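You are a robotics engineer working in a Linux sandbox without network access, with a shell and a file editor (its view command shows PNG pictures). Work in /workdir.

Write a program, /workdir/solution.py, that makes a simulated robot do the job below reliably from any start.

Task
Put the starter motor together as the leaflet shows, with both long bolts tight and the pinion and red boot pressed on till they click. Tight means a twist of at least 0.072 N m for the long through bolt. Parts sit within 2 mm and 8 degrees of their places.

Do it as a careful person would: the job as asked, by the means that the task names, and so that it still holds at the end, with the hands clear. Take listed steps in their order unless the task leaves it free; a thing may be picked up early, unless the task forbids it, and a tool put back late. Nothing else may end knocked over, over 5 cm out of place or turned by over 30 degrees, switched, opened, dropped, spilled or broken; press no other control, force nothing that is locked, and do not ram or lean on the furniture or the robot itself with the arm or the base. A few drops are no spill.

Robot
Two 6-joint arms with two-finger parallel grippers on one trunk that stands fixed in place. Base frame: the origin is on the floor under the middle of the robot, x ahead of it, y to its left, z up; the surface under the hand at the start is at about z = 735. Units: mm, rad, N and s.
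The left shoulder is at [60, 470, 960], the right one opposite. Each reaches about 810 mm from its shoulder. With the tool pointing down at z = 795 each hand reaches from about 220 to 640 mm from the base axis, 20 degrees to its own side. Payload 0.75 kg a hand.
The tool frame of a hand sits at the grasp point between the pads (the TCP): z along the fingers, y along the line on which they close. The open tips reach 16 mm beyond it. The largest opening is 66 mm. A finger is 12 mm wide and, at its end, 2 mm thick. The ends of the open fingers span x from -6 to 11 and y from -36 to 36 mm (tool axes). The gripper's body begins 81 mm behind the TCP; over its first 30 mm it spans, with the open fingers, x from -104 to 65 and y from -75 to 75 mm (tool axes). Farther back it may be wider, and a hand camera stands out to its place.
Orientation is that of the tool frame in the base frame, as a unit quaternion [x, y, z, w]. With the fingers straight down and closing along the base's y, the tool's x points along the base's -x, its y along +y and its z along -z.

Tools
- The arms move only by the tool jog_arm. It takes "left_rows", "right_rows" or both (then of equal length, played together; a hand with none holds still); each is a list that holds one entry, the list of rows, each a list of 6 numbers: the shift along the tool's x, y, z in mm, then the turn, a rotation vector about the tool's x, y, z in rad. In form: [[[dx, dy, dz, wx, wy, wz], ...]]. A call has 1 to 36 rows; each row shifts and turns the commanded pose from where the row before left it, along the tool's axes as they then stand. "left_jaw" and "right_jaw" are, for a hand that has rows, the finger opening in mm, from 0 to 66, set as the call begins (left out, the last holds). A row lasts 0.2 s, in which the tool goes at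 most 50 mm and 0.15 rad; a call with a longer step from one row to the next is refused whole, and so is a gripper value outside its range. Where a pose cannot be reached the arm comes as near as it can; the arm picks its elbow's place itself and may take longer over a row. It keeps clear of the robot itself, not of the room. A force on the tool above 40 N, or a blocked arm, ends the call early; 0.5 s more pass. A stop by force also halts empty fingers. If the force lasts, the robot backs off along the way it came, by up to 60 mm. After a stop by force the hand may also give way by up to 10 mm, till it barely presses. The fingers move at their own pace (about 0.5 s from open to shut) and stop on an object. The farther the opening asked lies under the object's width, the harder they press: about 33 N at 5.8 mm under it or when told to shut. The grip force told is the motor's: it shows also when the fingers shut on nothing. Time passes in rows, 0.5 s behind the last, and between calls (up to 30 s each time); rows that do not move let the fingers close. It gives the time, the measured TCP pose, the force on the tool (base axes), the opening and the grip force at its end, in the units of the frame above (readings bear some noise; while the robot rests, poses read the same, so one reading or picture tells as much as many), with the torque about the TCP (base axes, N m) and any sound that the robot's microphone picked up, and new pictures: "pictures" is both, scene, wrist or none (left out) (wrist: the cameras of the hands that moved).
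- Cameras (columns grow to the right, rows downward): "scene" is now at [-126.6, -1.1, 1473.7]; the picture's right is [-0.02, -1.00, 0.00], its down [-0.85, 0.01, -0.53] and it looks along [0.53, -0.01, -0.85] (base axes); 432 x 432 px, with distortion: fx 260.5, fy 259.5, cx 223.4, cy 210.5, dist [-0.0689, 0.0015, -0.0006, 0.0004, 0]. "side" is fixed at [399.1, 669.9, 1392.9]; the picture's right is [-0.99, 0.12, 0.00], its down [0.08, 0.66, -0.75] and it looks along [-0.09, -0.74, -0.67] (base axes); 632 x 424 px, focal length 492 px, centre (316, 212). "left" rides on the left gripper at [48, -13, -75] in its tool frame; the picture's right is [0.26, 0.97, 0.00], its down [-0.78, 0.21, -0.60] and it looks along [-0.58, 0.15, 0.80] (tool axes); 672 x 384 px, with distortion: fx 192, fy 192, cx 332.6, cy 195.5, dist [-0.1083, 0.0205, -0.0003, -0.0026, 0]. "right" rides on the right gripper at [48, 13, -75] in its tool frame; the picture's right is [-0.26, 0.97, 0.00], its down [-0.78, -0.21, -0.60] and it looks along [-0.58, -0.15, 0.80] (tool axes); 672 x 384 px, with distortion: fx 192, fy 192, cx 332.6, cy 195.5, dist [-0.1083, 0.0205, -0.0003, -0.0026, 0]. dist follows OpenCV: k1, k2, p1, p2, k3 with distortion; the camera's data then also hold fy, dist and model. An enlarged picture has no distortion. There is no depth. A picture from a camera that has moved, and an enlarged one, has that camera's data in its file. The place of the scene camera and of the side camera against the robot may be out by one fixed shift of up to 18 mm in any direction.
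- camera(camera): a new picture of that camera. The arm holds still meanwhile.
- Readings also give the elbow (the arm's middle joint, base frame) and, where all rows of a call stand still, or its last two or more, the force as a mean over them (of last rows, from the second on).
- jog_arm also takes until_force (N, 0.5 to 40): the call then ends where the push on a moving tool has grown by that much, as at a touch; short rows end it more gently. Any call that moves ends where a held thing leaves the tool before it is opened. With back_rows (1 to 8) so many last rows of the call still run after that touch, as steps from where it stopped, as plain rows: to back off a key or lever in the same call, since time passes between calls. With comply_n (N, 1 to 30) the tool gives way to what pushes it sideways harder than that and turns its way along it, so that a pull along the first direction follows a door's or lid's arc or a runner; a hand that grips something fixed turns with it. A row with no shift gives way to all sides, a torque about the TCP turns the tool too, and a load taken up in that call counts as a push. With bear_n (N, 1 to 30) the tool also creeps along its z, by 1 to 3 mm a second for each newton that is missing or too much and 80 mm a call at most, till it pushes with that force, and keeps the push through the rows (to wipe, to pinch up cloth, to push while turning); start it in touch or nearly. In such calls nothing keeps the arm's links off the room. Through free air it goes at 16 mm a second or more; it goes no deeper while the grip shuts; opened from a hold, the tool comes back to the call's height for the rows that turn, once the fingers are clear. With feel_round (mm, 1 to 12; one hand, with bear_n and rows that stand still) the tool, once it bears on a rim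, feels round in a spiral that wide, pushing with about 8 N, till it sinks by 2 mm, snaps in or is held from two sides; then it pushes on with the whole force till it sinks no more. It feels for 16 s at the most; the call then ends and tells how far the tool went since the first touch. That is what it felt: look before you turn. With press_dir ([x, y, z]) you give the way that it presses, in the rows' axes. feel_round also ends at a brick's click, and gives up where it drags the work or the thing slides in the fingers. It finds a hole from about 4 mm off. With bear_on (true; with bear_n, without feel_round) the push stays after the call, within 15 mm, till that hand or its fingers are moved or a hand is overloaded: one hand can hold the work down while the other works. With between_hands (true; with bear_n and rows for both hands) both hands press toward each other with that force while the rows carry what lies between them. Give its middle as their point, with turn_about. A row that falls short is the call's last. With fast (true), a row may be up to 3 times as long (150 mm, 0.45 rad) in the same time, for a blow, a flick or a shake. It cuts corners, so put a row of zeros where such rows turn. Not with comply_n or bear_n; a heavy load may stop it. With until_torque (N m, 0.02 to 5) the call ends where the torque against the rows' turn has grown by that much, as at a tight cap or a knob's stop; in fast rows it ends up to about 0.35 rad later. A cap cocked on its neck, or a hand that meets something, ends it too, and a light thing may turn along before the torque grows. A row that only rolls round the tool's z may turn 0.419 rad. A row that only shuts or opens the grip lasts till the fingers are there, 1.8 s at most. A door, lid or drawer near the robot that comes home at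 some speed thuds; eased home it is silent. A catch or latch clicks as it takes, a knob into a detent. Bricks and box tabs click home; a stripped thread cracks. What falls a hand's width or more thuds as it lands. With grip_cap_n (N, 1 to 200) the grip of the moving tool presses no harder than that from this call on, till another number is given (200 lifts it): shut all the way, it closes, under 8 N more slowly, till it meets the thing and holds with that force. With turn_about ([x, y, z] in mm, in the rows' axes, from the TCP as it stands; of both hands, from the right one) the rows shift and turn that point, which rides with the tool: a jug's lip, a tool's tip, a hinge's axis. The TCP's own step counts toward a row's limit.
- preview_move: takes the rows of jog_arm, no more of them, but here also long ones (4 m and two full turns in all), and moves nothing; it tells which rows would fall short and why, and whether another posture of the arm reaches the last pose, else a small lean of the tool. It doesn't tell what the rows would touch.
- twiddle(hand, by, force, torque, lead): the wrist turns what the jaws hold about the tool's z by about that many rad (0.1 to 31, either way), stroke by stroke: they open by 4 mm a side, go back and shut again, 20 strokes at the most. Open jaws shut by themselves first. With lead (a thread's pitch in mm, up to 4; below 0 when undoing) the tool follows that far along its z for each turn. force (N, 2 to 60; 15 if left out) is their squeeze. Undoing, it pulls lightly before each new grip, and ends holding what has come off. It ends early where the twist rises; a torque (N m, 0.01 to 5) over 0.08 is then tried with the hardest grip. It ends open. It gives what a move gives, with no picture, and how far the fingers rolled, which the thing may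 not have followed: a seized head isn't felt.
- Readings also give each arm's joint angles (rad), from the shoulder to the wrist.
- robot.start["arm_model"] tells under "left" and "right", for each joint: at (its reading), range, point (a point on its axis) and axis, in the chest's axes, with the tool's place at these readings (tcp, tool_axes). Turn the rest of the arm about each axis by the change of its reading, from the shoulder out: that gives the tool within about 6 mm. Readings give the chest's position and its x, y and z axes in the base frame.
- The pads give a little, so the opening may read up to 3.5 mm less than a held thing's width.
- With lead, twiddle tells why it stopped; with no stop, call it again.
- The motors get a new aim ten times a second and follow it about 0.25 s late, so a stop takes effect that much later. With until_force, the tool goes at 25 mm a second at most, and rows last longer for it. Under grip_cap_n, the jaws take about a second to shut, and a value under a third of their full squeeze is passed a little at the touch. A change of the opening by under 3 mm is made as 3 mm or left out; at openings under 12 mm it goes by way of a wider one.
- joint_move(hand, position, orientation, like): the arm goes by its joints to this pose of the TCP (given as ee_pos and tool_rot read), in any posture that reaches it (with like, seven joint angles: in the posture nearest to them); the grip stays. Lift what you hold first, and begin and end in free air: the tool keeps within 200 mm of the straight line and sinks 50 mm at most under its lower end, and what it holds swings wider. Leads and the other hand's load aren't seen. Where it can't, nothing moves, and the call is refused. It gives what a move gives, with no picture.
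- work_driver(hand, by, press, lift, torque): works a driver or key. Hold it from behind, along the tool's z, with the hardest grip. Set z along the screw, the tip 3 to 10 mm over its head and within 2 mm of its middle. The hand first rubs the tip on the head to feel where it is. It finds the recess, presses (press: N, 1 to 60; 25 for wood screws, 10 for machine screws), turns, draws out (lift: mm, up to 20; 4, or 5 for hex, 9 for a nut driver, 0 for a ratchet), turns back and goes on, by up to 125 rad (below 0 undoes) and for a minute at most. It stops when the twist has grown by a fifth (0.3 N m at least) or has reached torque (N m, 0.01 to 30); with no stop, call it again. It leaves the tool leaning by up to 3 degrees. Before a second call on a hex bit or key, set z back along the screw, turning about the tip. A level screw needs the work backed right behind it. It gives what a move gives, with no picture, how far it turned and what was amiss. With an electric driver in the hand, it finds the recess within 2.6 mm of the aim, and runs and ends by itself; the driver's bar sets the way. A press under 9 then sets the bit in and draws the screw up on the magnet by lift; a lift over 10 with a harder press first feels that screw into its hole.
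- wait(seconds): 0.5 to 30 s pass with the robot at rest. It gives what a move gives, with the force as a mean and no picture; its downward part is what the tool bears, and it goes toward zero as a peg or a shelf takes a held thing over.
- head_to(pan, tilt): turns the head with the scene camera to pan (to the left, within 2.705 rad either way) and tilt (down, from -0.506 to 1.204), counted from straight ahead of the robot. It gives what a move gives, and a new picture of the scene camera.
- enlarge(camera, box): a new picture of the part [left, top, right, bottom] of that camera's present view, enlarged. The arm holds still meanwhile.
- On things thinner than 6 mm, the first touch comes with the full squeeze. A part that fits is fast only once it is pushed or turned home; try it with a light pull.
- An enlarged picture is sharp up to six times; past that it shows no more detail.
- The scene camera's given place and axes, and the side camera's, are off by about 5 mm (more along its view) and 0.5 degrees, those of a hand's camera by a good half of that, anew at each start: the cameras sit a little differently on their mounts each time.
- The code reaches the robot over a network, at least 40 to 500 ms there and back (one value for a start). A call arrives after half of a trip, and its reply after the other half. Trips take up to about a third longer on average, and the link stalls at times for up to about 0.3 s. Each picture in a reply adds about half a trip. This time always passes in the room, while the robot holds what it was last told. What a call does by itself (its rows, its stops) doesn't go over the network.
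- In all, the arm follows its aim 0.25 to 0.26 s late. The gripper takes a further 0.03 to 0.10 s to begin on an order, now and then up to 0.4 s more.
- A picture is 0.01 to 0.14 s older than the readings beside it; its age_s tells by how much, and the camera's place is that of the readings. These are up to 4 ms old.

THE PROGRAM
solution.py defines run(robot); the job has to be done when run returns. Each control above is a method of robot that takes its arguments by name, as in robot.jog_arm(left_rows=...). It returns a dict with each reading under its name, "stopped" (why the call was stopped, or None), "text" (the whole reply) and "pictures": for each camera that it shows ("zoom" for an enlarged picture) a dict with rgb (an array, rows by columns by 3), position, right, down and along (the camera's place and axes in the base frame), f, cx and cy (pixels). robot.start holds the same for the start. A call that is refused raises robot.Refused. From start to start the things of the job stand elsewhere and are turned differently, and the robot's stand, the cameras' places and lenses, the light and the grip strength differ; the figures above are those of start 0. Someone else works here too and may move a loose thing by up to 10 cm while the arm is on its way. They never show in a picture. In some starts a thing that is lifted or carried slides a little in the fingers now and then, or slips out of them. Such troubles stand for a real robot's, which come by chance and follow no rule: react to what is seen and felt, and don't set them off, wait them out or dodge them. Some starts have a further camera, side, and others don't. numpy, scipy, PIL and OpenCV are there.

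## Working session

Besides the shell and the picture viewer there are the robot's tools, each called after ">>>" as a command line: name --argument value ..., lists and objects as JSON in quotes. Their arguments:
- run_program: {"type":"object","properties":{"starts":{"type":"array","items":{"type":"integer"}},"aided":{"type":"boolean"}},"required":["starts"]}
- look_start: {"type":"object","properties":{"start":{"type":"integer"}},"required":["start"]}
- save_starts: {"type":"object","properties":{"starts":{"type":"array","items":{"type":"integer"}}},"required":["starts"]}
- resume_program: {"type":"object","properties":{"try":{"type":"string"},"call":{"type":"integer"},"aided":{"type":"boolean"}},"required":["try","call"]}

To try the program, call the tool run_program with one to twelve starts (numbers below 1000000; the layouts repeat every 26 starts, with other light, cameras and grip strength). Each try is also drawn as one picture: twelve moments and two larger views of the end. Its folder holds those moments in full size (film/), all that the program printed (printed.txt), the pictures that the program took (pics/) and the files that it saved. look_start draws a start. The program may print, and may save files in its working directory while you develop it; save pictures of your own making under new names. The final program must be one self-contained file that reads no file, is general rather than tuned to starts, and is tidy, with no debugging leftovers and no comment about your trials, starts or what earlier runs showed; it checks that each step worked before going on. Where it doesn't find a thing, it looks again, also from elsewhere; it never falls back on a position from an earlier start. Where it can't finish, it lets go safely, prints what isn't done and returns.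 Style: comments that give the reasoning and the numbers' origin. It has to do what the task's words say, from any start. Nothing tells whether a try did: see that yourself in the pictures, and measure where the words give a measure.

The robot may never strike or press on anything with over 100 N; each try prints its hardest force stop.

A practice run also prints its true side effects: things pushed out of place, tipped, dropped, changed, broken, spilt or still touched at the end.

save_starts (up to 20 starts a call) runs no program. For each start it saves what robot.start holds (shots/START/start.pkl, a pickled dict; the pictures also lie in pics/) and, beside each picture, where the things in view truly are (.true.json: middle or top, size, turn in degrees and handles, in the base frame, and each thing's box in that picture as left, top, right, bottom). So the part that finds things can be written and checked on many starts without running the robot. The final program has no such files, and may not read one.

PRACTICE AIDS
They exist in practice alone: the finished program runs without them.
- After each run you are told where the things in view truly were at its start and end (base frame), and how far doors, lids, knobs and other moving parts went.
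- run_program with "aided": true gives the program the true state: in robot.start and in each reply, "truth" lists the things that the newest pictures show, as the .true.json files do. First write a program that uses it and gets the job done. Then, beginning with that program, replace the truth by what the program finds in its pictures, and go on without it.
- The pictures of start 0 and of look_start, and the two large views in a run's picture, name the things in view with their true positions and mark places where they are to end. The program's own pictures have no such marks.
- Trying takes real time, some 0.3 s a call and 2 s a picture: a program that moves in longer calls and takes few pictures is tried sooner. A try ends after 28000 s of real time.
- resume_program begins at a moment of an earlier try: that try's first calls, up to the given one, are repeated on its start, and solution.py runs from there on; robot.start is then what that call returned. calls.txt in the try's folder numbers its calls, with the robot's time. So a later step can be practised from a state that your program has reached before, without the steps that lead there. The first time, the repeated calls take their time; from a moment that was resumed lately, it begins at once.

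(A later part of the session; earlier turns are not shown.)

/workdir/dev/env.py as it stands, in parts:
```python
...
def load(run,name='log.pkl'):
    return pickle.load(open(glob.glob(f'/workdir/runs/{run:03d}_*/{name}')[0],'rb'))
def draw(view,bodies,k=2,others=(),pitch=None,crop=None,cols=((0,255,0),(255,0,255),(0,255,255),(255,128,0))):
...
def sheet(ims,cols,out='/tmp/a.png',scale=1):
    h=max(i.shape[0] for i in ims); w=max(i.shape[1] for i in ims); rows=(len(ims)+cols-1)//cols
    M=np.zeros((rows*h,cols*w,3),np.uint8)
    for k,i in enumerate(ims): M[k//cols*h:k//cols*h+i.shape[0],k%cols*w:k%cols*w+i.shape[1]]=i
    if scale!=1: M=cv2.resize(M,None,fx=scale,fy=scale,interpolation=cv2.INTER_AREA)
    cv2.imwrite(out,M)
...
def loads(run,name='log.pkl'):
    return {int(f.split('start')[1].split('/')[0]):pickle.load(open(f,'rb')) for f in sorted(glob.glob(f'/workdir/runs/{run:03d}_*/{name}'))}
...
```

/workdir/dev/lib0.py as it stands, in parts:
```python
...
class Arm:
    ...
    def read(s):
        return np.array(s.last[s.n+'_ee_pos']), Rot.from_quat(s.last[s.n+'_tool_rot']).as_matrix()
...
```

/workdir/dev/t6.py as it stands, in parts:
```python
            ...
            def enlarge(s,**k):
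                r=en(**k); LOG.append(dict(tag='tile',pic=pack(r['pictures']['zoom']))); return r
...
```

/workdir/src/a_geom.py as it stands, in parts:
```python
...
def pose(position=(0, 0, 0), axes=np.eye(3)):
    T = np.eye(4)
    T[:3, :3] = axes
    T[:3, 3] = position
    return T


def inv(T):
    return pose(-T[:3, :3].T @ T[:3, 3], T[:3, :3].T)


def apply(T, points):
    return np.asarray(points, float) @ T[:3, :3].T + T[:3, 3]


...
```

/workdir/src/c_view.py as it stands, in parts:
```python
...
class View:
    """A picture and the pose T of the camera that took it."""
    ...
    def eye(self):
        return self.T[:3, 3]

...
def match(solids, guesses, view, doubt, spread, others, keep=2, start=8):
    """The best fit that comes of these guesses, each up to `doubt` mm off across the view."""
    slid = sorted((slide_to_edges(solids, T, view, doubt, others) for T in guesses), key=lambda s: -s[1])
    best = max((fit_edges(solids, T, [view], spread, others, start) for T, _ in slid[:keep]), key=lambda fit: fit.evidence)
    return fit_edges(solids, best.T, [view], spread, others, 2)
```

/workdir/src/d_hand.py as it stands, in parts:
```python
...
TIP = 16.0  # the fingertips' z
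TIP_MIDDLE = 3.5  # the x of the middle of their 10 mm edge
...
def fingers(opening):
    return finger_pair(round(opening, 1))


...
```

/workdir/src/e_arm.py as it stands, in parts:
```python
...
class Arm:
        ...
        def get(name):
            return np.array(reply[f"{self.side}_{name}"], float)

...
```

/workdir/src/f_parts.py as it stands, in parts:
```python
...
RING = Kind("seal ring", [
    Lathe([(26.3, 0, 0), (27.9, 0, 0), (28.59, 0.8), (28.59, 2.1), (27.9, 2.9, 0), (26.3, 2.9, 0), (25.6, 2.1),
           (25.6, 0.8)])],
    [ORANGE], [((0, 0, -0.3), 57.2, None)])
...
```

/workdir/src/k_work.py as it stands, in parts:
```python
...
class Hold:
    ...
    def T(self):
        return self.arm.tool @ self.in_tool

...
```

View /tmp/a.png

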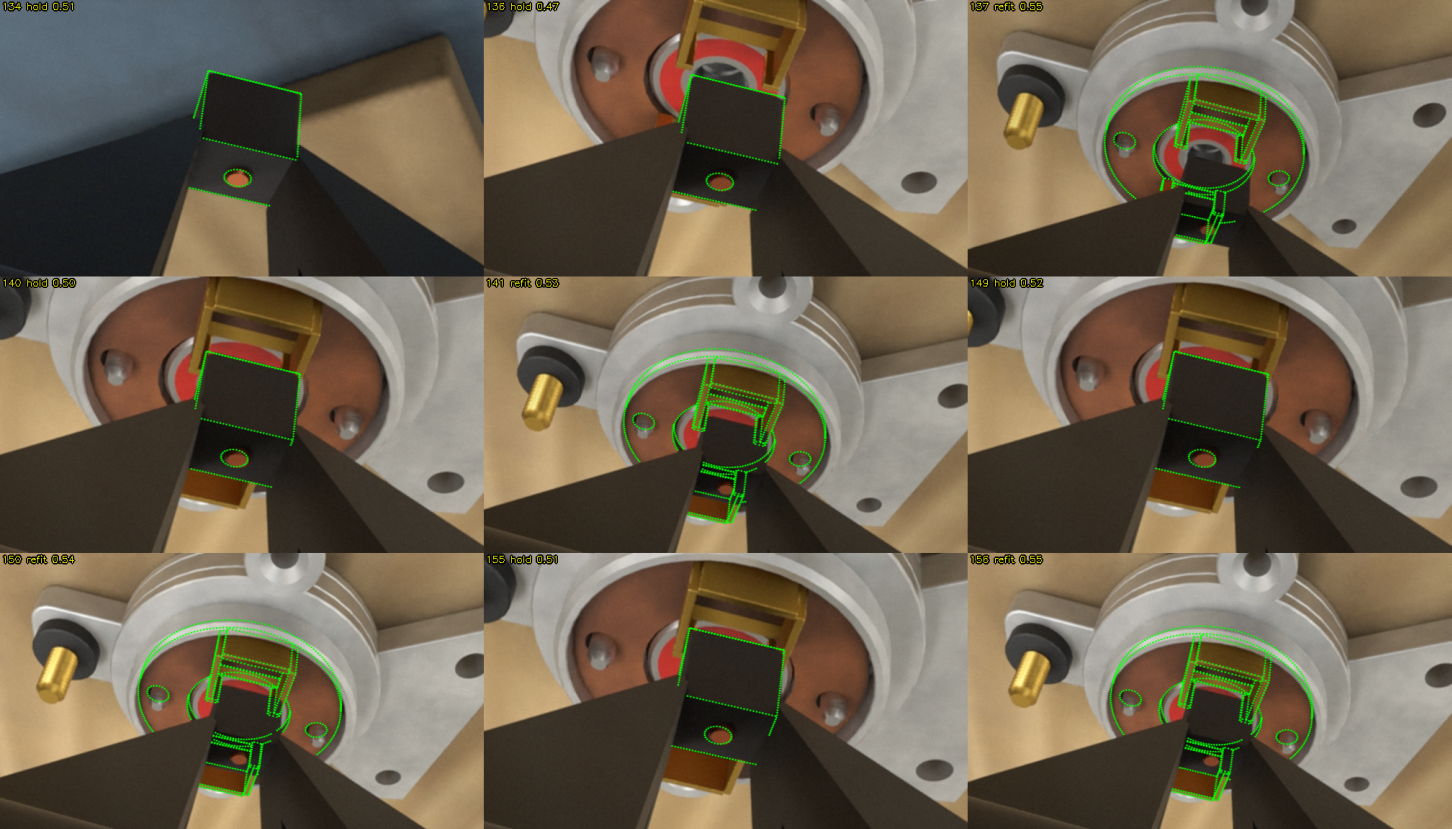

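```bash
cd /workdir && cat dev/scale.py dev/refine.py dev/shape.py; ls runs/023_start2 runs/023_start2/pics | head -30; tail -12 runs/023_start2/calls.txt | cut -c1-220
```

```text
exec(open('/workdir/dev/rd.py').read().split("if __name__")[0])
D=loads(21); R={}
for s,d in D.items():
    G={}
    for e in d['log']:
        if e['tag']=='note' and e['what']=='view': G.setdefault(e['idx'],[]).append(e)
    for i,es in G.items():
        k=NAMES[es[0]['kind']]
        if len(es)<2: continue
        # fitted centres = c + s*(los*dist): solve c, s
        A=[];b=[]
        for e in es:
            c=apply(e['T'],k.middle if k is not BOLT else Z*70); los=c-e['cam'][:3,3]
            A.append(np.c_[np.eye(3),los]); b.append(c)
        A=np.vstack(A); b=np.hstack(b); x=np.linalg.lstsq(A,b,rcond=None)[0]; res=(A@x-b)
        mid=k.middle[2] if k is not BOLT else 70
        foot=np.mean([e['T'][2,3] for e in es])
        R.setdefault(k.name,[]).append((s,len(es),x[3]*100,res.std(),foot,x[2]-mid,np.mean([e['share'] for e in es]),es[0]['T'][2,2],np.mean([(e['cam'][2,3]-e['T'][2,3]-mid) for e in es])))
for n,r in R.items():
    print(n)
    for v in r: print('   s%d n%d scale%%=%.2f res=%.2f foot=%.1f tri=%.1f share=%.2f up=%.2f dz=%.0f'%v)
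exec(open('/workdir/dev/rd.py').read().split("if __name__")[0]); exec(open('/workdir/dev/shape.py').read())
D=loads(21)
def groups(name,ok=lambda s,es:True):
    out=[]
    for s,d in D.items():
        G={}
        for e in d['log']:
            if e['tag']=='note' and e['what']=='view' and e['kind']==name: G.setdefault(e['idx'],[]).append(e)
        for es in G.values():
            if len(es)<3 or not ok(s,es): continue
            g=[]
            for e in es:
                v=view_of(e); hand=(fingers(66),e['tool'])
                g.append(dict(views=[v],T=e['T'].copy(),others=[hand,(FIXTURES,e['board'])],s=s))
            out.append(g)
    return out
def tri(g,pt,move):
    A=[];b=[]
    for o in g:
        c=apply(o['T'],pt); A.append(np.c_[np.eye(3),c-o['views'][0].eye]); b.append(c)
    A=np.vstack(A); b=np.hstack(b); x=np.linalg.lstsq(A,b,rcond=None)[0]
    for o in g:
        o['anchor']=pose(x[:3],o['T'][:3,:3])@pose(-pt); o['spread']=(.15,.15,.15,.004,.004,.05)
        if move: o['T']=pose(-x[3]*(apply(o['T'],pt)-o['views'][0].eye))@o['T']
    return x[3]*100,(A@x-b).std(),x[2]-pt[2]
def refine(name,make,P,free,pt,ok=lambda s,es:True,rounds=3,level=True):
    G=groups(name,ok); obs=[o for g in G for o in g]
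    for r in range(rounds):
        st=np.array([tri(g,pt,r==0) for g in G]); print(name,'scale %.2f sd %.2f res %.2f'%(st[:,0].mean(),st[:,0].std(),st[:,1].mean()),st[:,2].round(1))
        if level:
            for o in obs: o['anchor']=pose(apply(o['anchor'],pt),align(o['anchor'][:3,2],Z)@o['anchor'][:3,:3])@pose(-pt)
        P=shape_fit(make,P,free,obs,iters=4,reach=(3,2,1.5,1) if r==0 else (1.5,1,1,.8))
    S=make(P)
    for o in obs:
        f=fit_edges(S,o['T'],o['views'],[3,3,3,.01,.01,.05],o['others'],4); o['T']=f.T; o['share']=f.share
    st=np.array([tri(g,pt,False) for g in G]); print(name,'FINAL scale %.2f sd %.2f res %.2f'%(st[:,0].mean(),st[:,0].std(),st[:,1].mean()),st[:,2].round(1),np.mean([o['share'] for o in obs]))
    return P,obs
def crops(obs,S,pt,size=(370,420),k=2):
    ims=[]
    for o in obs:
        v=o['views'][0]; im=draw(v,[(S,o['T'])],k,others=o['others']); im=np.clip((im/255.)**.7*255,0,255).astype(np.uint8)
        ims.append(cv2.getRectSubPix(im,size,tuple(map(float,v.project(apply(o['T'],pt))*k))))
    return ims
def shape_fit(make,P,free,obs,iters=8,reach=(2,1.5,1.2,1,1,.8,.8,.8),spread=(20,20,20,.3,.3,.3),psig=1.0,pix=False):
    """obs: list of dict(views=[..],T=,others=()); make(P)->solids. Joint fit of shape and poses (edges re-sampled; shape Jacobian by nearest matching)."""
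    from scipy.spatial import cKDTree
    P=dict(P); P0=dict(P); n=len(free)
    for it in range(iters):
        rc=reach[min(it,len(reach)-1)]
        per=make.__code__.co_argcount>1
        if not per: S=make(P); Sd=[make({**P,k:P[k]+0.003}) for k in free]
        Hs=np.eye(n)/psig**2; gs=np.array([P0[k]-P[k] for k in free])/psig**2; back=[]; sh=[]
        for o in obs:
            T=o['T']; sp=o.get('spread',spread); H=np.diag(1/np.square(sp)); g=H@gap(T,o.get('anchor',T)); B=np.zeros((6,n))
            for v in o['views']:
                pitch=3/v.scale(T[:3,3])
                if per: S=make(P,v); Sd=[make({**P,k:P[k]+0.003},v) for k in free]
                p,t=visible_edges(S,T,v,pitch,o.get('others',()))
                if len(p)<8: continue
                px,nm=edge_pixels(v,T,p,t); d,w=nearest_edges(v,px,nm,rc,1.0); sh.append(w.mean()); w=w/2.25
                J=pixel_jacobian(v,apply(T,p),nm,T[:3,3]); eye=apply(inv(T),v.eye)
                K=np.zeros((len(p),n))
                for j,s in enumerate(Sd):
                    q,tq=map(np.vstack,zip(*(x.edges(eye,pitch) for x in s)))
                    dd,ii=cKDTree(np.c_[q,tq*.5]).query(np.c_[p,t*.5])
                    K[:,j]=np.where(dd<0.02,((v.project(apply(T,q[ii]))-px)*nm).sum(1)/0.003,0)
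                H+=J.T@(J*w[:,None]); g+=J.T@(w*d); B+=J.T@(K*w[:,None]); Hs+=K.T@(K*w[:,None]); gs+=K.T@(w*d)
            Hi=np.linalg.inv(H); Hs-=B.T@Hi@B; gs-=B.T@Hi@g; back.append((Hi,g,B))
        ds=np.linalg.solve(Hs,gs)
        for k,x in zip(free,ds): P[k]+=x
        for o,(Hi,g,B) in zip(obs,back): o['T']=nudge(o['T'],Hi@(g-B@ds))
    sd=np.sqrt(np.diag(np.linalg.inv(Hs)))
    print('share %.3f'%np.mean(sh),', '.join('%s=%.2f(%.2f)'%(k,P[k],s) for k,s in zip(free,sd)))
    return P
def rz_map(obs,at=(0,0),rr=(0,32),zz=(-2,26),res=0.1,solids=None):
    r=np.arange(*rr,res); z=np.arange(*zz,res); R,Zz=np.meshgrid(r,z); acc=np.zeros(R.shape); cnt=0
    for o in obs:
        for v in o['views']:
            for a in np.arange(0,6.28,0.21):
                p=np.stack([R*np.cos(a)+at[0],R*np.sin(a)+at[1],Zz],-1); w=apply(o['T'],p)
                px=v.project(w); t=o['T'][:3,:3]@[-np.sin(a),np.cos(a),0]
                m=w.mean((0,1)); run=unit(v.project(m+0.05*t)-v.project(m)); nm=np.tile([-run[1],run[0]],(len(z),1))
                acc+=saturate(v.strength(px,nm,0.7)*0.6); cnt+=1
    im=acc/cnt; im=(im/im.max())**1.5
    k=int(round(25*res*(32/(rr[1]-rr[0]))**.5)) or 1
    im=cv2.cvtColor(cv2.resize((im*255).astype(np.uint8)[::-1],None,fx=k,fy=k,interpolation=cv2.INTER_CUBIC),cv2.COLOR_GRAY2BGR)
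    for x in range(int(rr[0]),int(rr[1]),2):
        u=int(((x-rr[0])/res+.5)*k); cv2.line(im,(u,0),(u,6),(0,255,255)); cv2.putText(im,str(x),(u-6,18),0,0.35,(0,255,255))
        for y in range(int(zz[0]),int(zz[1]),2): im[min(im.shape[0]-1,int((len(z)-.5-(y-zz[0])/res)*k)),u]=(0,0,255)
    for y in range(int(zz[0]),int(zz[1]),2):
        u=int((len(z)-.5-(y-zz[0])/res)*k); cv2.line(im,(0,u),(6,u),(0,255,255)); cv2.putText(im,str(y),(8,u+4),0,0.35,(0,255,255))
    return im
runs/023_start2:
calls.txt
film
film.png
log.pkl
pics
printed.txt
solution.py

runs/023_start2/pics:
000_left.json
000_left.png
000_right.json
000_right.png
000_scene.json
000_scene.png
000_side.json
000_side.png
007_scene.json
007_scene.png
008_zoom.json
008_zoom.png
009_zoom.json
009_zoom.png
010_zoom.json
010_zoom.png
011_zoom.json
011_zoom.png
012_zoom.json
012_zoom.png
215 365.7 s jog_arm
216 365.8 s enlarge
217 371.2 s jog_arm
218 371.3 s enlarge
219 372.9 s jog_arm
220 374.3 s jog_arm
221 375.8 s jog_arm
222 377.2 s jog_arm
223 378.6 s jog_arm
224 380.8 s jog_arm
225 382.1 s jog_arm
226 384.0 s jog_arm
```

```bash
cd /workdir && python3 - <<'E'
import json,glob
t=json.load(open(sorted(glob.glob('shots/0/pics/*scene.true.json'))[0]))
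for x in (t if isinstance(t,list) else t.get('things',t)): print(x)
E
python3 - <<'E'
exec(open('/workdir/dev/rd.py').read().split("if __name__")[0])
d=loads(23)[2]
for e in d['log']:
    if e['n']>=221 and e['tag']=='call': print(e['n'],e['args'],{k:v for k,v in e['reply'].items() if k.startswith('left_') and 'grip' in k or k in('clock','left_ee_pos')})
E
```

```text
{'name': 'starter end bracket', 'centre': [412.0, -30.0, 756.0], 'size': [82.0, 100.0, 23.0], 'yaw': -90.0, 'tilt': 0, 'foot_top_z': [745.0, 768.0], 'box': [221, 175, 245, 198]}
{'name': 'ball bearing', 'centre': [355.0, 70.0, 756.0], 'size': [22.0, 22.0, 7.0], 'yaw': -90.0, 'tilt': 0, 'foot_top_z': [753.0, 760.0], 'box': [200, 195, 206, 202]}
{'name': 'brown brush holder', 'centre': [355.0, 145.0, 758.0], 'size': [45.0, 45.0, 9.0], 'yaw': -90.0, 'tilt': 0, 'foot_top_z': [753.0, 762.0], 'box': [174, 194, 187, 206]}
{'name': 'carbon brush', 'centre': [484.0, -100.0, 751.0], 'size': [10.0, 12.0, 12.0], 'yaw': 160.0, 'tilt': 0, 'foot_top_z': [745.0, 757.0]}
{'name': 'carbon brush', 'centre': [507.0, 285.0, 741.0], 'size': [10.0, 12.0, 12.0], 'yaw': 46.0, 'tilt': 0, 'foot_top_z': [735.0, 747.0]}
{'name': 'starter armature', 'centre': [515.0, 226.0, 795.0], 'size': [35.0, 35.0, 100.0], 'yaw': 148.0, 'tilt': 0, 'foot_top_z': [745.0, 845.0], 'box': [154, 146, 166, 166]}
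{'name': 'red seal ring', 'centre': [355.0, 225.0, 754.0], 'size': [57.0, 57.0, 3.0], 'yaw': -90.0, 'tilt': 0, 'foot_top_z': [753.0, 756.0], 'box': [148, 193, 166, 208]}
{'name': 'black magnet housing', 'centre': [356.0, 310.0, 763.0], 'size': [54.0, 54.0, 56.0], 'yaw': -54.0, 'tilt': 0, 'foot_top_z': [735.0, 791.0], 'box': [120, 187, 141, 210]}
{'name': 'brass shim', 'centre': [355.0, -125.0, 754.0], 'size': [18.0, 18.0, 2.0], 'yaw': -90.0, 'tilt': 0, 'foot_top_z': [753.0, 755.0]}
{'name': 'starter nose cover', 'centre': [393.0, -205.0, 756.0], 'size': [82.0, 57.0, 22.0], 'yaw': 12.0, 'tilt': 0, 'foot_top_z': [745.0, 767.0], 'box': [276, 179, 293, 199]}
{'name': 'long through bolt', 'centre': [485.0, -235.0, 782.0], 'size': [9.0, 9.0, 74.0], 'yaw': -90.0, 'tilt': 0, 'foot_top_z': [745.0, 819.0]}
{'name': 'long through bolt', 'centre': [485.0, -285.0, 782.0], 'size': [9.0, 9.0, 74.0], 'yaw': -90.0, 'tilt': 0, 'foot_top_z': [745.0, 819.0]}
{'name': 'steel pinion', 'centre': [557.0, 29.0, 741.0], 'size': [22.0, 22.0, 13.0], 'yaw': 46.0, 'tilt': 0, 'foot_top_z': [735.0, 748.0], 'box': [213, 155, 219, 160]}
{'name': 'red terminal boot', 'centre': [323.0, 73.0, 752.0], 'size': [15.0, 15.0, 18.0], 'yaw': -171.0, 'tilt': 90, 'foot_top_z': [745.0, 760.0], 'box': [199, 205, 205, 210]}
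{'name': 'starter parts board', 'centre': [385.0, -30.0, 765.0], 'size': [600.0, 290.0, 60.0], 'yaw': -90.0, 'tilt': 0, 'foot_top_z': [735.0, 795.0], 'box': [139, 158, 330, 233]}
{'name': 'green cross screwdriver', 'centre': [280.0, -180.0, 760.0], 'size': [204.0, 34.0, 31.0], 'yaw': -90.0, 'tilt': 0, 'foot_top_z': [745.0, 776.0], 'handles': [[280.0, -124.0, 760.0]], 'box': [249, 211, 313, 222]}
221 {} {'clock': 375.8, 'left_ee_pos': [354.2, 276.4, 769.2], 'left_grip_width': 66.1, 'left_grip_force': 0.1}
222 {} {'clock': 377.2, 'left_ee_pos': [355.3, 276.9, 769.6], 'left_grip_width': 66.1, 'left_grip_force': 0.0}
223 {} {'clock': 378.6, 'left_ee_pos': [354.2, 276.5, 769.6], 'left_grip_width': 66.1, 'left_grip_force': 0.2}
224 {'left_jaw': 0, 'grip_cap_n': 3} {'clock': 380.8, 'left_ee_pos': [354.2, 277.1, 769.7], 'left_grip_width': 43.4, 'left_grip_force': 3.2}
225 {'left_jaw': 0} {'clock': 382.1, 'left_ee_pos': [354.5, 277.3, 769.8], 'left_grip_width': 43.4, 'left_grip_force': 2.5}
226 {} {'clock': 384.0, 'left_ee_pos': [354.2, 277.1, 795.2], 'left_grip_width': 21.0, 'left_grip_force': 0.1}
```

```bash
cd /workdir && cat > solution.py <<'E'
import numpy as np
def run(robot):
    def show(r,tag): print(tag,r['left_ee_pos'],r['left_grip_width'],r['left_grip_force'],r['stopped'])
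    def pic(): robot.enlarge(camera='left',box=[190,90,470,250])
    def jog(rows,**k): return robot.jog_arm(left_rows=[rows],**k)
    Z=[0]*6
    pic()
    for w in (54,50):
        show(jog([Z]*3,left_jaw=w),w); pic()
    s,c=np.sin(np.radians(12)),np.cos(np.radians(12))
    show(jog([[0,0,-3,0,0,0]]*6),'lift'); pic()
    show(jog([[0,0,-8,0,0,0]]*6),'lift'); pic()
    show(jog([[0,30,0,0,0,0]]*2+[[0,-30,0,0,0,0]]*2),'shake'); pic()
    show(jog([Z]*3,left_jaw=46),46); pic()
    robot.enlarge(camera='scene',box=[100,150,172,222])
E
```

```text
(no output)
```

>>> resume_program --try "023_start2" --call 223

```text
start 2: the program ran to its end; ended at 389 s after 14 calls; force stops 0; side effects: none; picture: runs/024_start2/film.png
truly, at the start (base frame, mm): starter end bracket middle [412.0, 20.0, 756.0], turned -90.0 degrees; ball bearing middle [355.0, 120.0, 756.0], turned -90.0 degrees; brown brush holder middle [355.0, 195.0, 758.0], turned -90.0 degrees; carbon brush middle [554.0, -65.0, 741.0], turned 45.0 degrees; carbon brush middle [314.0, 347.0, 741.0], turned -153.0 degrees; starter armature middle [477.0, 304.0, 795.0], turned 65.0 degrees; red seal ring middle [355.0, 275.0, 754.0], turned -90.0 degrees; black magnet housing middle [437.0, 206.0, 773.0], turned 78.0 degrees; brass shim middle [355.0, -75.0, 754.0], turned -90.0 degrees; starter nose cover middle [365.0, -150.0, 756.0], turned -90.0 degrees; long through bolt middle [485.0, -185.0, 782.0], turned -90.0 degrees; long through bolt middle [485.0, -235.0, 782.0], turned -90.0 degrees; steel pinion middle [458.0, -67.0, 751.0], turned -17.0 degrees; red terminal boot middle [442.0, -120.0, 752.0], turned -167.0 degrees; green cross screwdriver middle [280.0, -130.0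, 760.0], turned -90.0 degrees; starter parts board middle [385.0, 20.0, 765.0], turned -90.0 degrees
truly, at the end (base frame, mm): starter end bracket middle [414.0, 21.0, 756.0], turned -91.0 degrees; ball bearing middle [412.0, 21.0, 756.0], turned -104.0 degrees; brown brush holder middle [412.0, 21.0, 763.0], turned -91.0 degrees; carbon brush middle [412.0, 5.0, 769.0], turned 89.0 degrees; carbon brush middle [412.0, 36.0, 767.0], turned 91.0 degrees; starter armature middle [412.0, 22.0, 798.0], turned 42.0 degrees; red seal ring middle [352.0, 275.0, 754.0], turned -86.0 degrees; black magnet housing middle [437.0, 206.0, 773.0], turned 78.0 degrees; brass shim middle [355.0, -75.0, 754.0], turned -90.0 degrees; starter nose cover middle [365.0, -150.0, 756.0], turned -90.0 degrees; long through bolt middle [485.0, -185.0, 782.0], turned -90.0 degrees; long through bolt middle [485.0, -235.0, 782.0], turned -90.0 degrees; steel pinion middle [458.0, -67.0, 751.0], turned -17.0 degrees; red terminal boot middle [442.0, -120.0, 752.0], turned -167.0 degrees; starter parts board middle [385.0, 20.0, 765.0], turned -90.0 degrees; yellow patch lead middle [514.0, -465.0, 737.0]
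54 [354.2, 276.2, 769.5] 54.2 0.1 None
50 [354.3, 276.3, 769.7] 49.7 0.8 None
lift [351.5, 276.2, 782.4] 49.7 0.1 None
lift [341.4, 275.2, 827.0] 49.7 0.0 None
shake [342.9, 272.7, 839.2] 49.7 0.1 None
46 [342.8, 271.1, 839.4] 45.5 0.0 None
```

```bash
cd /workdir && rm -f /tmp/a.png; ls runs/024_start2/pics | tail; python3 - <<'E'
exec(open('/workdir/dev/env.py').read())
fs=sorted(glob.glob('runs/024_start2/pics/*zoom.png'))[-8:]
sheet([cv2.imread(f) for f in fs[:6]],2)
E
```

```text
264_zoom.json
264_zoom.png
267_zoom.json
267_zoom.png
269_zoom.json
269_zoom.png
271_zoom.json
271_zoom.png
272_zoom.json
272_zoom.png
```

View /tmp/a.png

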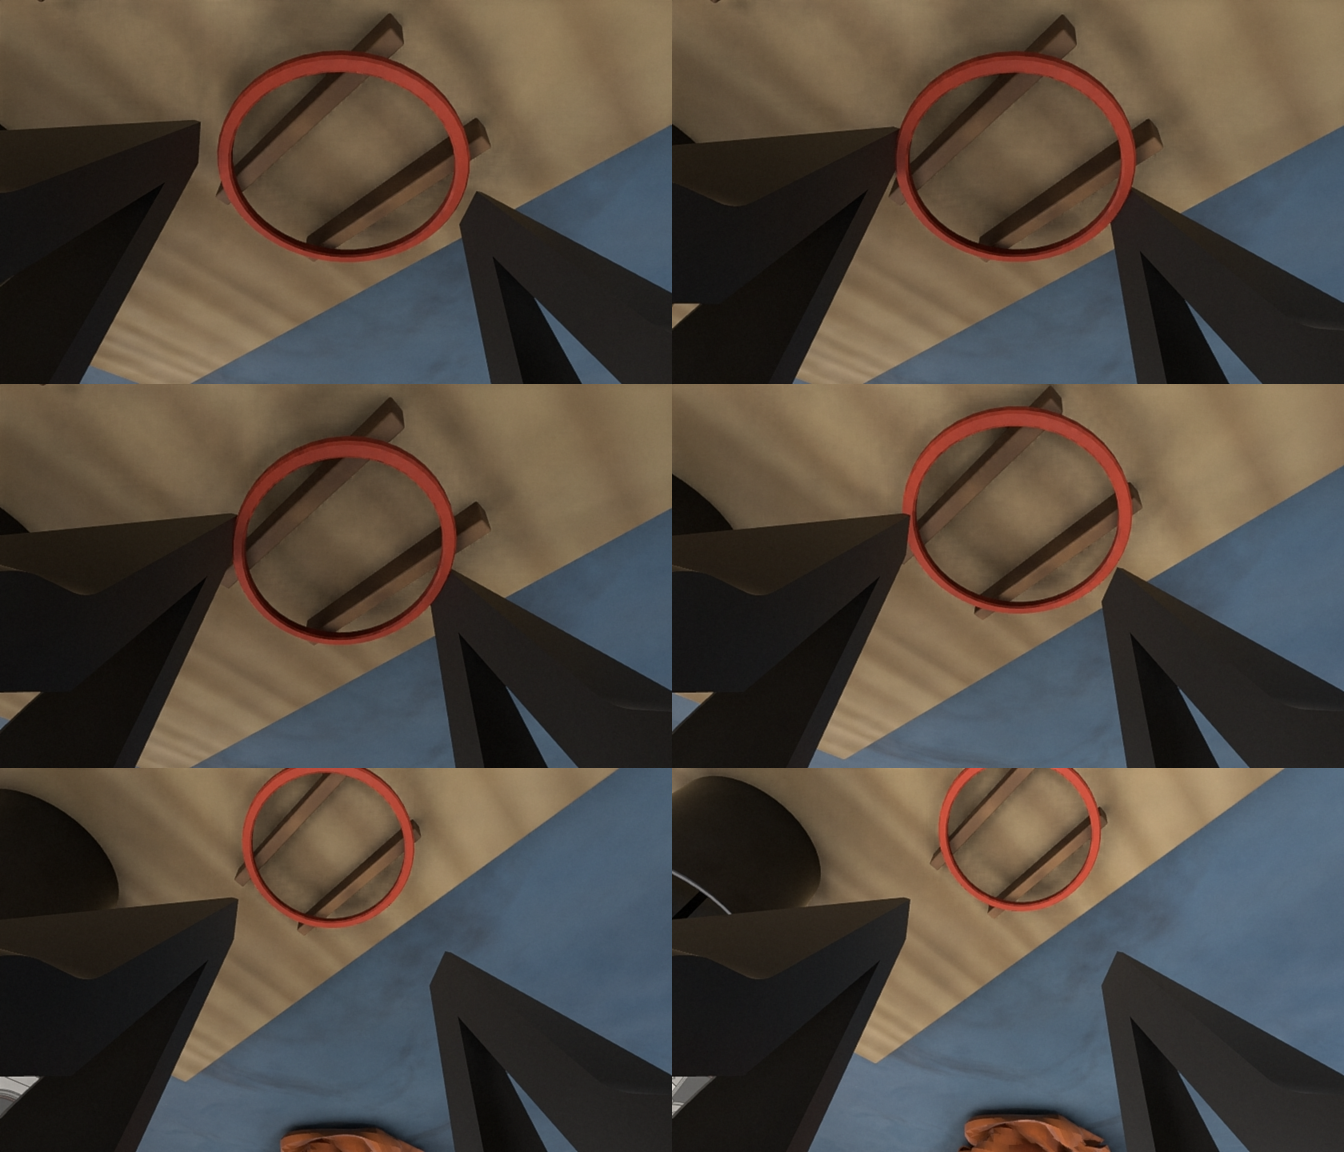

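```bash
cd /workdir && rm -f /tmp/a.png; python3 dev/rd.py 23 2 214-226 | cut -c1-150; python3 - <<'E'
exec(open('/workdir/dev/rd.py').read().split("if __name__")[0]); import json
d=loads(23)[2]
es=[e for e in d['log'] if e['tag']=='note' and e['kind']=='seal ring' and 'cam' in e]
for e in es: print(e['what'],e['T'][:3,3],e['T'][:3,2],apply(e['tool'],(TIP_MIDDLE,0,TIP)))
e=es[-1]; mount=inv(e['tool'])@e['cam']
f=sorted(glob.glob('runs/024_start2/pics/*zoom.png'))[-7]
j=json.load(open(f[:-4]+'.json')); j['rgb']=cv2.imread(f)[...,::-1].copy(); print(f,{k:v for k,v in j.items() if k!='rgb'})
v=View(j,mount); R=inv(e['tool'])@e['T']; T=pose([3.5,0,16],R[:3,:3])
fit=match(RING.solids,[T],v,8,[5,5,5,.02,.02,.02],[(fingers(66),np.eye(4))])
print(fit.share,fit.T[:3,3],'tip in ring frame',apply(inv(fit.T),[[-1.5,33,16],[8.5,33,16],[-1.5,-33,16],[8.5,-33,16]]))
sheet([draw(v,[(RING.solids,fit.T),(fingers(66),np.eye(4))],2)],1)
E
```

```text
214 359s inspect armat [-0.8 0.3 0.3|0.1 0.9 0.1] 0.53
216 366s locate ring 0.70
216 366s plan ring cost=2.81 arm=left lean=12
218 371s pregrasp ring 0.66
223 379s grasp ring [-0.0 0.2 -0.6]
225 382s shut ring width=43.40
225 382s trouble ring why=the fingers shut to 43.4 mm on the seal ring
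226 jog_arm {} ["left joints allow a turn about the tool's z of: [4.538, -1.571]", 'stopped in row 4 (left hand): the held thing left the tool; the co
locate [345.11 268.96 751.84] [-0.  0.  1.] [351.58 268.44 803.04]
pregrasp [345.39 268.68 752.07] [ 0.01 -0.    1.  ] [346.67 268.88 763.55]
runs/024_start2/pics/260_zoom.png {'position': [308.7, 235.2, 834.5], 'right': [-0.7213, 0.6894, -0.0669], 'down': [0.4412, 0.5318, 0.7229], 'along': [0.5339, 0.4919, -0.6877], 'f': 420.5, 'cx': 339.7, 'cy': 254.8, 'age_s': 0.044}
0.5816398427546676 [ 2.74  0.8  19.97] tip in ring frame [[-12.96  29.61   5.12]
 [-21.53  24.68   3.65]
 [ 20.1  -27.51   3.94]
 [ 11.52 -32.44   2.47]]
```

View /tmp/a.png

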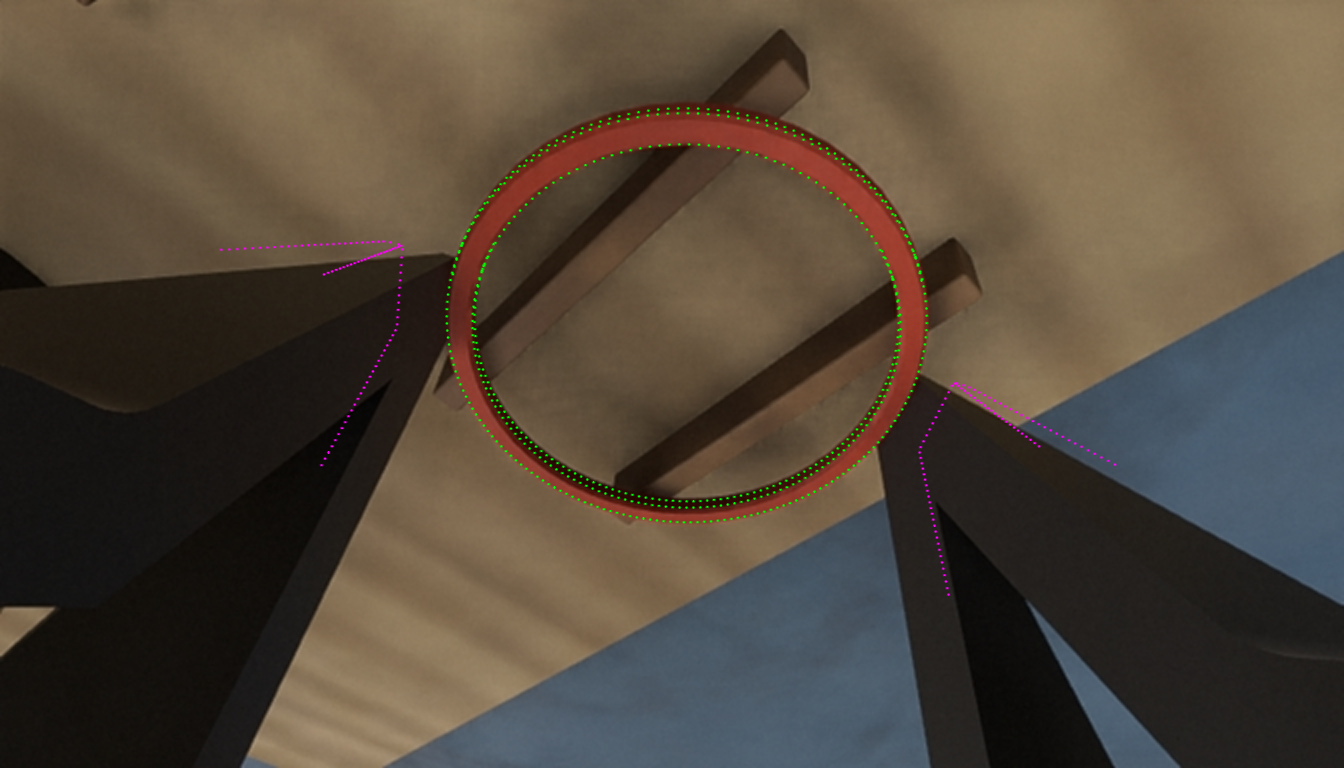

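```bash
cd /workdir && python3 - <<'E'
exec(open('/workdir/dev/rd.py').read().split("if __name__")[0]); import json
d=loads(23)[2]
es=[e for e in d['log'] if e['tag']=='note' and e['kind']=='seal ring' and 'cam' in e]
e=es[-1]; mount=inv(e['tool'])@e['cam']
f=sorted(glob.glob('runs/024_start2/pics/*zoom.png'))[-8]
j=json.load(open(f[:-4]+'.json')); j['rgb']=cv2.imread(f)[...,::-1].copy()
v=View(j,mount); R=inv(e['tool'])@e['T']; T=pose([3.5,0,16],R[:3,:3])
fit=match(RING.solids,[T],v,8,[5,5,5,.02,.02,.02],[(fingers(66),np.eye(4))])
print(fit.share,fit.T[:3,3],'tip in ring frame',apply(inv(fit.T),[[-1.5,33,16],[8.5,33,16],[-1.5,-33,16],[8.5,-33,16],[3.5,0,16]]))
sheet([draw(v,[(RING.solids,fit.T),(fingers(66),np.eye(4))],2)],1,scale=.7)
E
```

```text
0.6225802164378642 [ 4.57  0.2  15.49] tip in ring frame [[-11.21  31.41   0.8 ]
 [-19.67  26.51  -1.32]
 [ 21.86 -25.71   0.78]
 [ 13.4  -30.6   -1.34]
 [  1.09   0.4   -0.27]]
```

View /tmp/a.png

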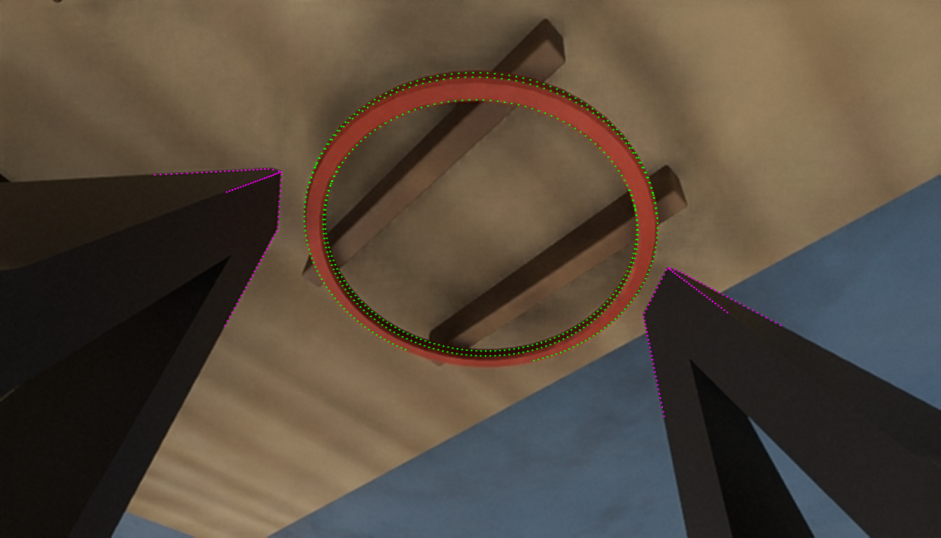

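```bash
cd /workdir && cat > solution.py <<'E'
import numpy as np
def run(robot):
    def show(r,tag): print(tag,r['left_ee_pos'],r['left_grip_width'],r['left_grip_force'],r['stopped'])
    def pic(): robot.enlarge(camera='left',box=[190,90,470,250])
    def jog(rows,**k): return robot.jog_arm(left_rows=[rows],**k)
    Z=[0]*6
    show(jog([[0,0,3.5,0,0,0]]*3+[Z]*2),'down')
    pic()
    show(jog([Z]*3,left_jaw=52),52); pic()
    show(jog([[0,0,-5,0,0,0]]*6),'lift'); pic()
    show(jog([[0,0,-8,0,0,0]]*6),'lift'); pic()
    show(jog([[0,30,0,0,0,0]]*2+[[0,-30,0,0,0,0]]*2),'shake'); pic()
    show(jog([Z]*3,left_jaw=46),46); pic()
E
```

```text
(no output)
```

>>> resume_program --try "023_start2" --call 223

```text
start 2: the program ran to its end; ended at 389 s after 12 calls; force stops 0; side effects: none; picture: runs/025_start2/film.png
truly, at the start (base frame, mm): starter end bracket middle [412.0, 20.0, 756.0], turned -90.0 degrees; ball bearing middle [355.0, 120.0, 756.0], turned -90.0 degrees; brown brush holder middle [355.0, 195.0, 758.0], turned -90.0 degrees; carbon brush middle [554.0, -65.0, 741.0], turned 45.0 degrees; carbon brush middle [314.0, 347.0, 741.0], turned -153.0 degrees; starter armature middle [477.0, 304.0, 795.0], turned 65.0 degrees; red seal ring middle [355.0, 275.0, 754.0], turned -90.0 degrees; black magnet housing middle [437.0, 206.0, 773.0], turned 78.0 degrees; brass shim middle [355.0, -75.0, 754.0], turned -90.0 degrees; starter nose cover middle [365.0, -150.0, 756.0], turned -90.0 degrees; long through bolt middle [485.0, -185.0, 782.0], turned -90.0 degrees; long through bolt middle [485.0, -235.0, 782.0], turned -90.0 degrees; steel pinion middle [458.0, -67.0, 751.0], turned -17.0 degrees; red terminal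 boot middle [442.0, -120.0, 752.0], turned -167.0 degrees; green cross screwdriver middle [280.0, -130.0, 760.0], turned -90.0 degrees; starter parts board middle [385.0, 20.0, 765.0], turned -90.0 degrees
truly, at the end (base frame, mm): starter end bracket middle [414.0, 21.0, 756.0], turned -91.0 degrees; brown brush holder middle [412.0, 21.0, 763.0], turned -91.0 degrees; carbon brush middle [412.0, 5.0, 769.0], turned 89.0 degrees; starter armature middle [412.0, 22.0, 798.0], turned 42.0 degrees; red seal ring middle [351.0, 275.0, 754.0], turned -87.0 degrees; black magnet housing middle [437.0, 206.0, 773.0], turned 78.0 degrees; brass shim middle [355.0, -75.0, 754.0], turned -90.0 degrees; starter nose cover middle [365.0, -150.0, 756.0], turned -90.0 degrees; long through bolt middle [485.0, -185.0, 782.0], turned -90.0 degrees; long through bolt middle [485.0, -235.0, 782.0], turned -90.0 degrees; steel pinion middle [458.0, -67.0, 751.0], turned -17.0 degrees; red terminal boot middle [442.0, -120.0, 752.0], turned -167.0 degrees; starter parts board middle [385.0, 20.0, 765.0], turned -90.0 degrees; yellow patch lead middle [514.0, -465.0, 737.0]; red patch lead middle [514.0, -595.0, 737.0]; yellow plug middle [609.0, -501.0, 741.0], turned -90.0 degrees
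down [356.7, 275.6, 765.1] 66.1 0.0 None
52 [357.1, 275.9, 765.0] 52.1 0.4 None
lift [350.9, 276.3, 783.5] 52.1 0.1 None
lift [341.0, 275.1, 828.5] 52.1 0.1 None
shake [342.8, 272.6, 841.3] 52.1 0.0 None
46 [343.5, 271.2, 841.0] 45.8 0.0 None
```

```bash
cd /workdir && rm -f /tmp/a.png; python3 - <<'E'
exec(open('/workdir/dev/env.py').read())
fs=sorted(glob.glob('runs/025_start2/pics/*zoom.png'))[-6:]
sheet([cv2.imread(f) for f in fs[:6]],3,scale=.7)
E
```

```text
(no output)
```

View /tmp/a.png

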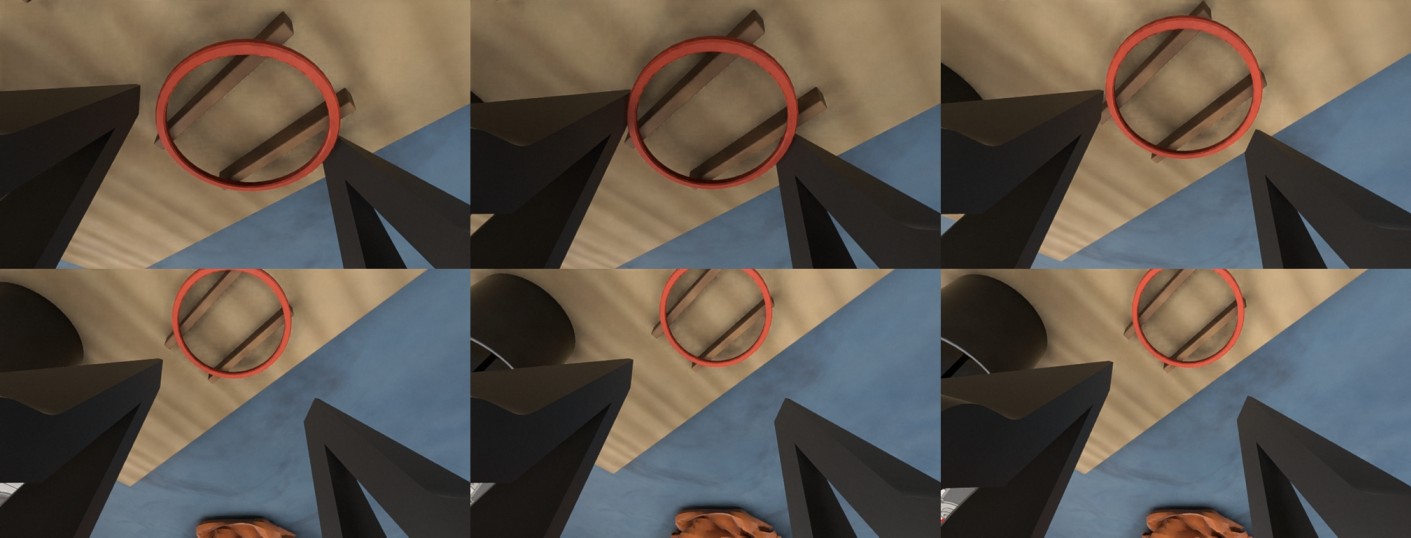

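```bash
cd /workdir && cat > solution.py <<'E'
import numpy as np
def run(robot):
    def show(r,tag): print(tag,r['left_ee_pos'],r['left_grip_width'],r['left_grip_force'],r['stopped'])
    def pic(): robot.enlarge(camera='left',box=[190,90,470,250])
    def jog(rows,**k): return robot.jog_arm(left_rows=[rows],**k)
    Z=[0]*6
    show(jog([[0,0,-5,0,0,0]]*4+[[0,9,0,0,0,0]]*3+[Z]*2),'over')
    show(jog([Z]*3,left_jaw=13),'jaw')
    show(jog([[0,0,5.6,0,0,0]]*4+[Z]*2),'down')
    pic()
    show(jog([Z]*3,left_jaw=0),0); pic()
    show(jog([[0,0,-5,0,0,0]]*6),'lift'); pic()
    show(jog([[0,0,-8,0,0,0]]*6),'lift'); pic()
    show(jog([[0,30,0,0,0,0]]*2+[[0,-30,0,0,0,0]]*2),'shake'); pic()
    show(jog([[0,0,0,.1,0,0]]*3),'roll'); pic()
E
```

```text
(no output)
```

>>> resume_program --try "023_start2" --call 223

```text
start 2: the program ran to its end; ended at 394 s after 14 calls; force stops 0; side effects: none; picture: runs/026_start2/film.png
truly, at the start (base frame, mm): starter end bracket middle [412.0, 20.0, 756.0], turned -90.0 degrees; ball bearing middle [355.0, 120.0, 756.0], turned -90.0 degrees; brown brush holder middle [355.0, 195.0, 758.0], turned -90.0 degrees; carbon brush middle [554.0, -65.0, 741.0], turned 45.0 degrees; carbon brush middle [314.0, 347.0, 741.0], turned -153.0 degrees; starter armature middle [477.0, 304.0, 795.0], turned 65.0 degrees; red seal ring middle [355.0, 275.0, 754.0], turned -90.0 degrees; black magnet housing middle [437.0, 206.0, 773.0], turned 78.0 degrees; brass shim middle [355.0, -75.0, 754.0], turned -90.0 degrees; starter nose cover middle [365.0, -150.0, 756.0], turned -90.0 degrees; long through bolt middle [485.0, -185.0, 782.0], turned -90.0 degrees; long through bolt middle [485.0, -235.0, 782.0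], turned -90.0 degrees; steel pinion middle [458.0, -67.0, 751.0], turned -17.0 degrees; red terminal boot middle [442.0, -120.0, 752.0], turned -167.0 degrees; green cross screwdriver middle [280.0, -130.0, 760.0], turned -90.0 degrees; starter parts board middle [385.0, 20.0, 765.0], turned -90.0 degrees
truly, at the end (base frame, mm): starter end bracket middle [414.0, 21.0, 756.0], turned -91.0 degrees; brown brush holder middle [412.0, 21.0, 763.0], turned -91.0 degrees; carbon brush middle [412.0, 5.0, 769.0], turned 89.0 degrees; starter armature middle [412.0, 22.0, 798.0], turned 42.0 degrees; red seal ring middle [354.0, 277.0, 754.0], turned -93.0 degrees; black magnet housing middle [437.0, 206.0, 773.0], turned 78.0 degrees; brass shim middle [355.0, -75.0, 754.0], turned -90.0 degrees; starter nose cover middle [365.0, -150.0, 756.0], turned -90.0 degrees; long through bolt middle [485.0, -185.0, 782.0], turned -90.0 degrees; long through bolt middle [485.0, -235.0, 782.0], turned -90.0 degrees; steel pinion middle [458.0, -67.0, 751.0], turned -17.0 degrees; red terminal boot middle [442.0, -120.0, 752.0], turned -167.0 degrees; yellow patch lead middle [514.0, -465.0, 737.0]; starter parts board middle [385.0, 20.0, 765.0], turned -90.0 degrees; red patch lead middle [514.0, -595.0, 737.0]; yellow plug middle [609.0, -501.0, 741.0], turned -90.0 degrees
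over [336.7, 297.3, 785.2] 66.1 0.0 None
jaw [336.6, 297.5, 785.5] 12.6 0.2 None
down [342.6, 297.0, 773.8] 12.6 0.1 None
0 [343.5, 297.3, 772.7] 0.0 26.1 None
lift [336.5, 296.7, 792.2] 0.0 25.5 None
lift [324.6, 295.7, 836.8] 0.0 25.9 None
shake [327.0, 295.8, 847.7] 0.0 25.6 None
roll [328.5, 291.7, 842.2] 0.0 25.3 None
```

```bash
cd /workdir && rm -f /tmp/a.png; python3 - <<'E'
exec(open('/workdir/dev/env.py').read())
r=sorted(glob.glob('runs/0*_start2'))[-1]; print(r)
fs=sorted(glob.glob(r+'/pics/*zoom.png'))[-6:]
sheet([cv2.imread(f) for f in fs[:6]],3,scale=.7)
E
```

```text
runs/026_start2
```

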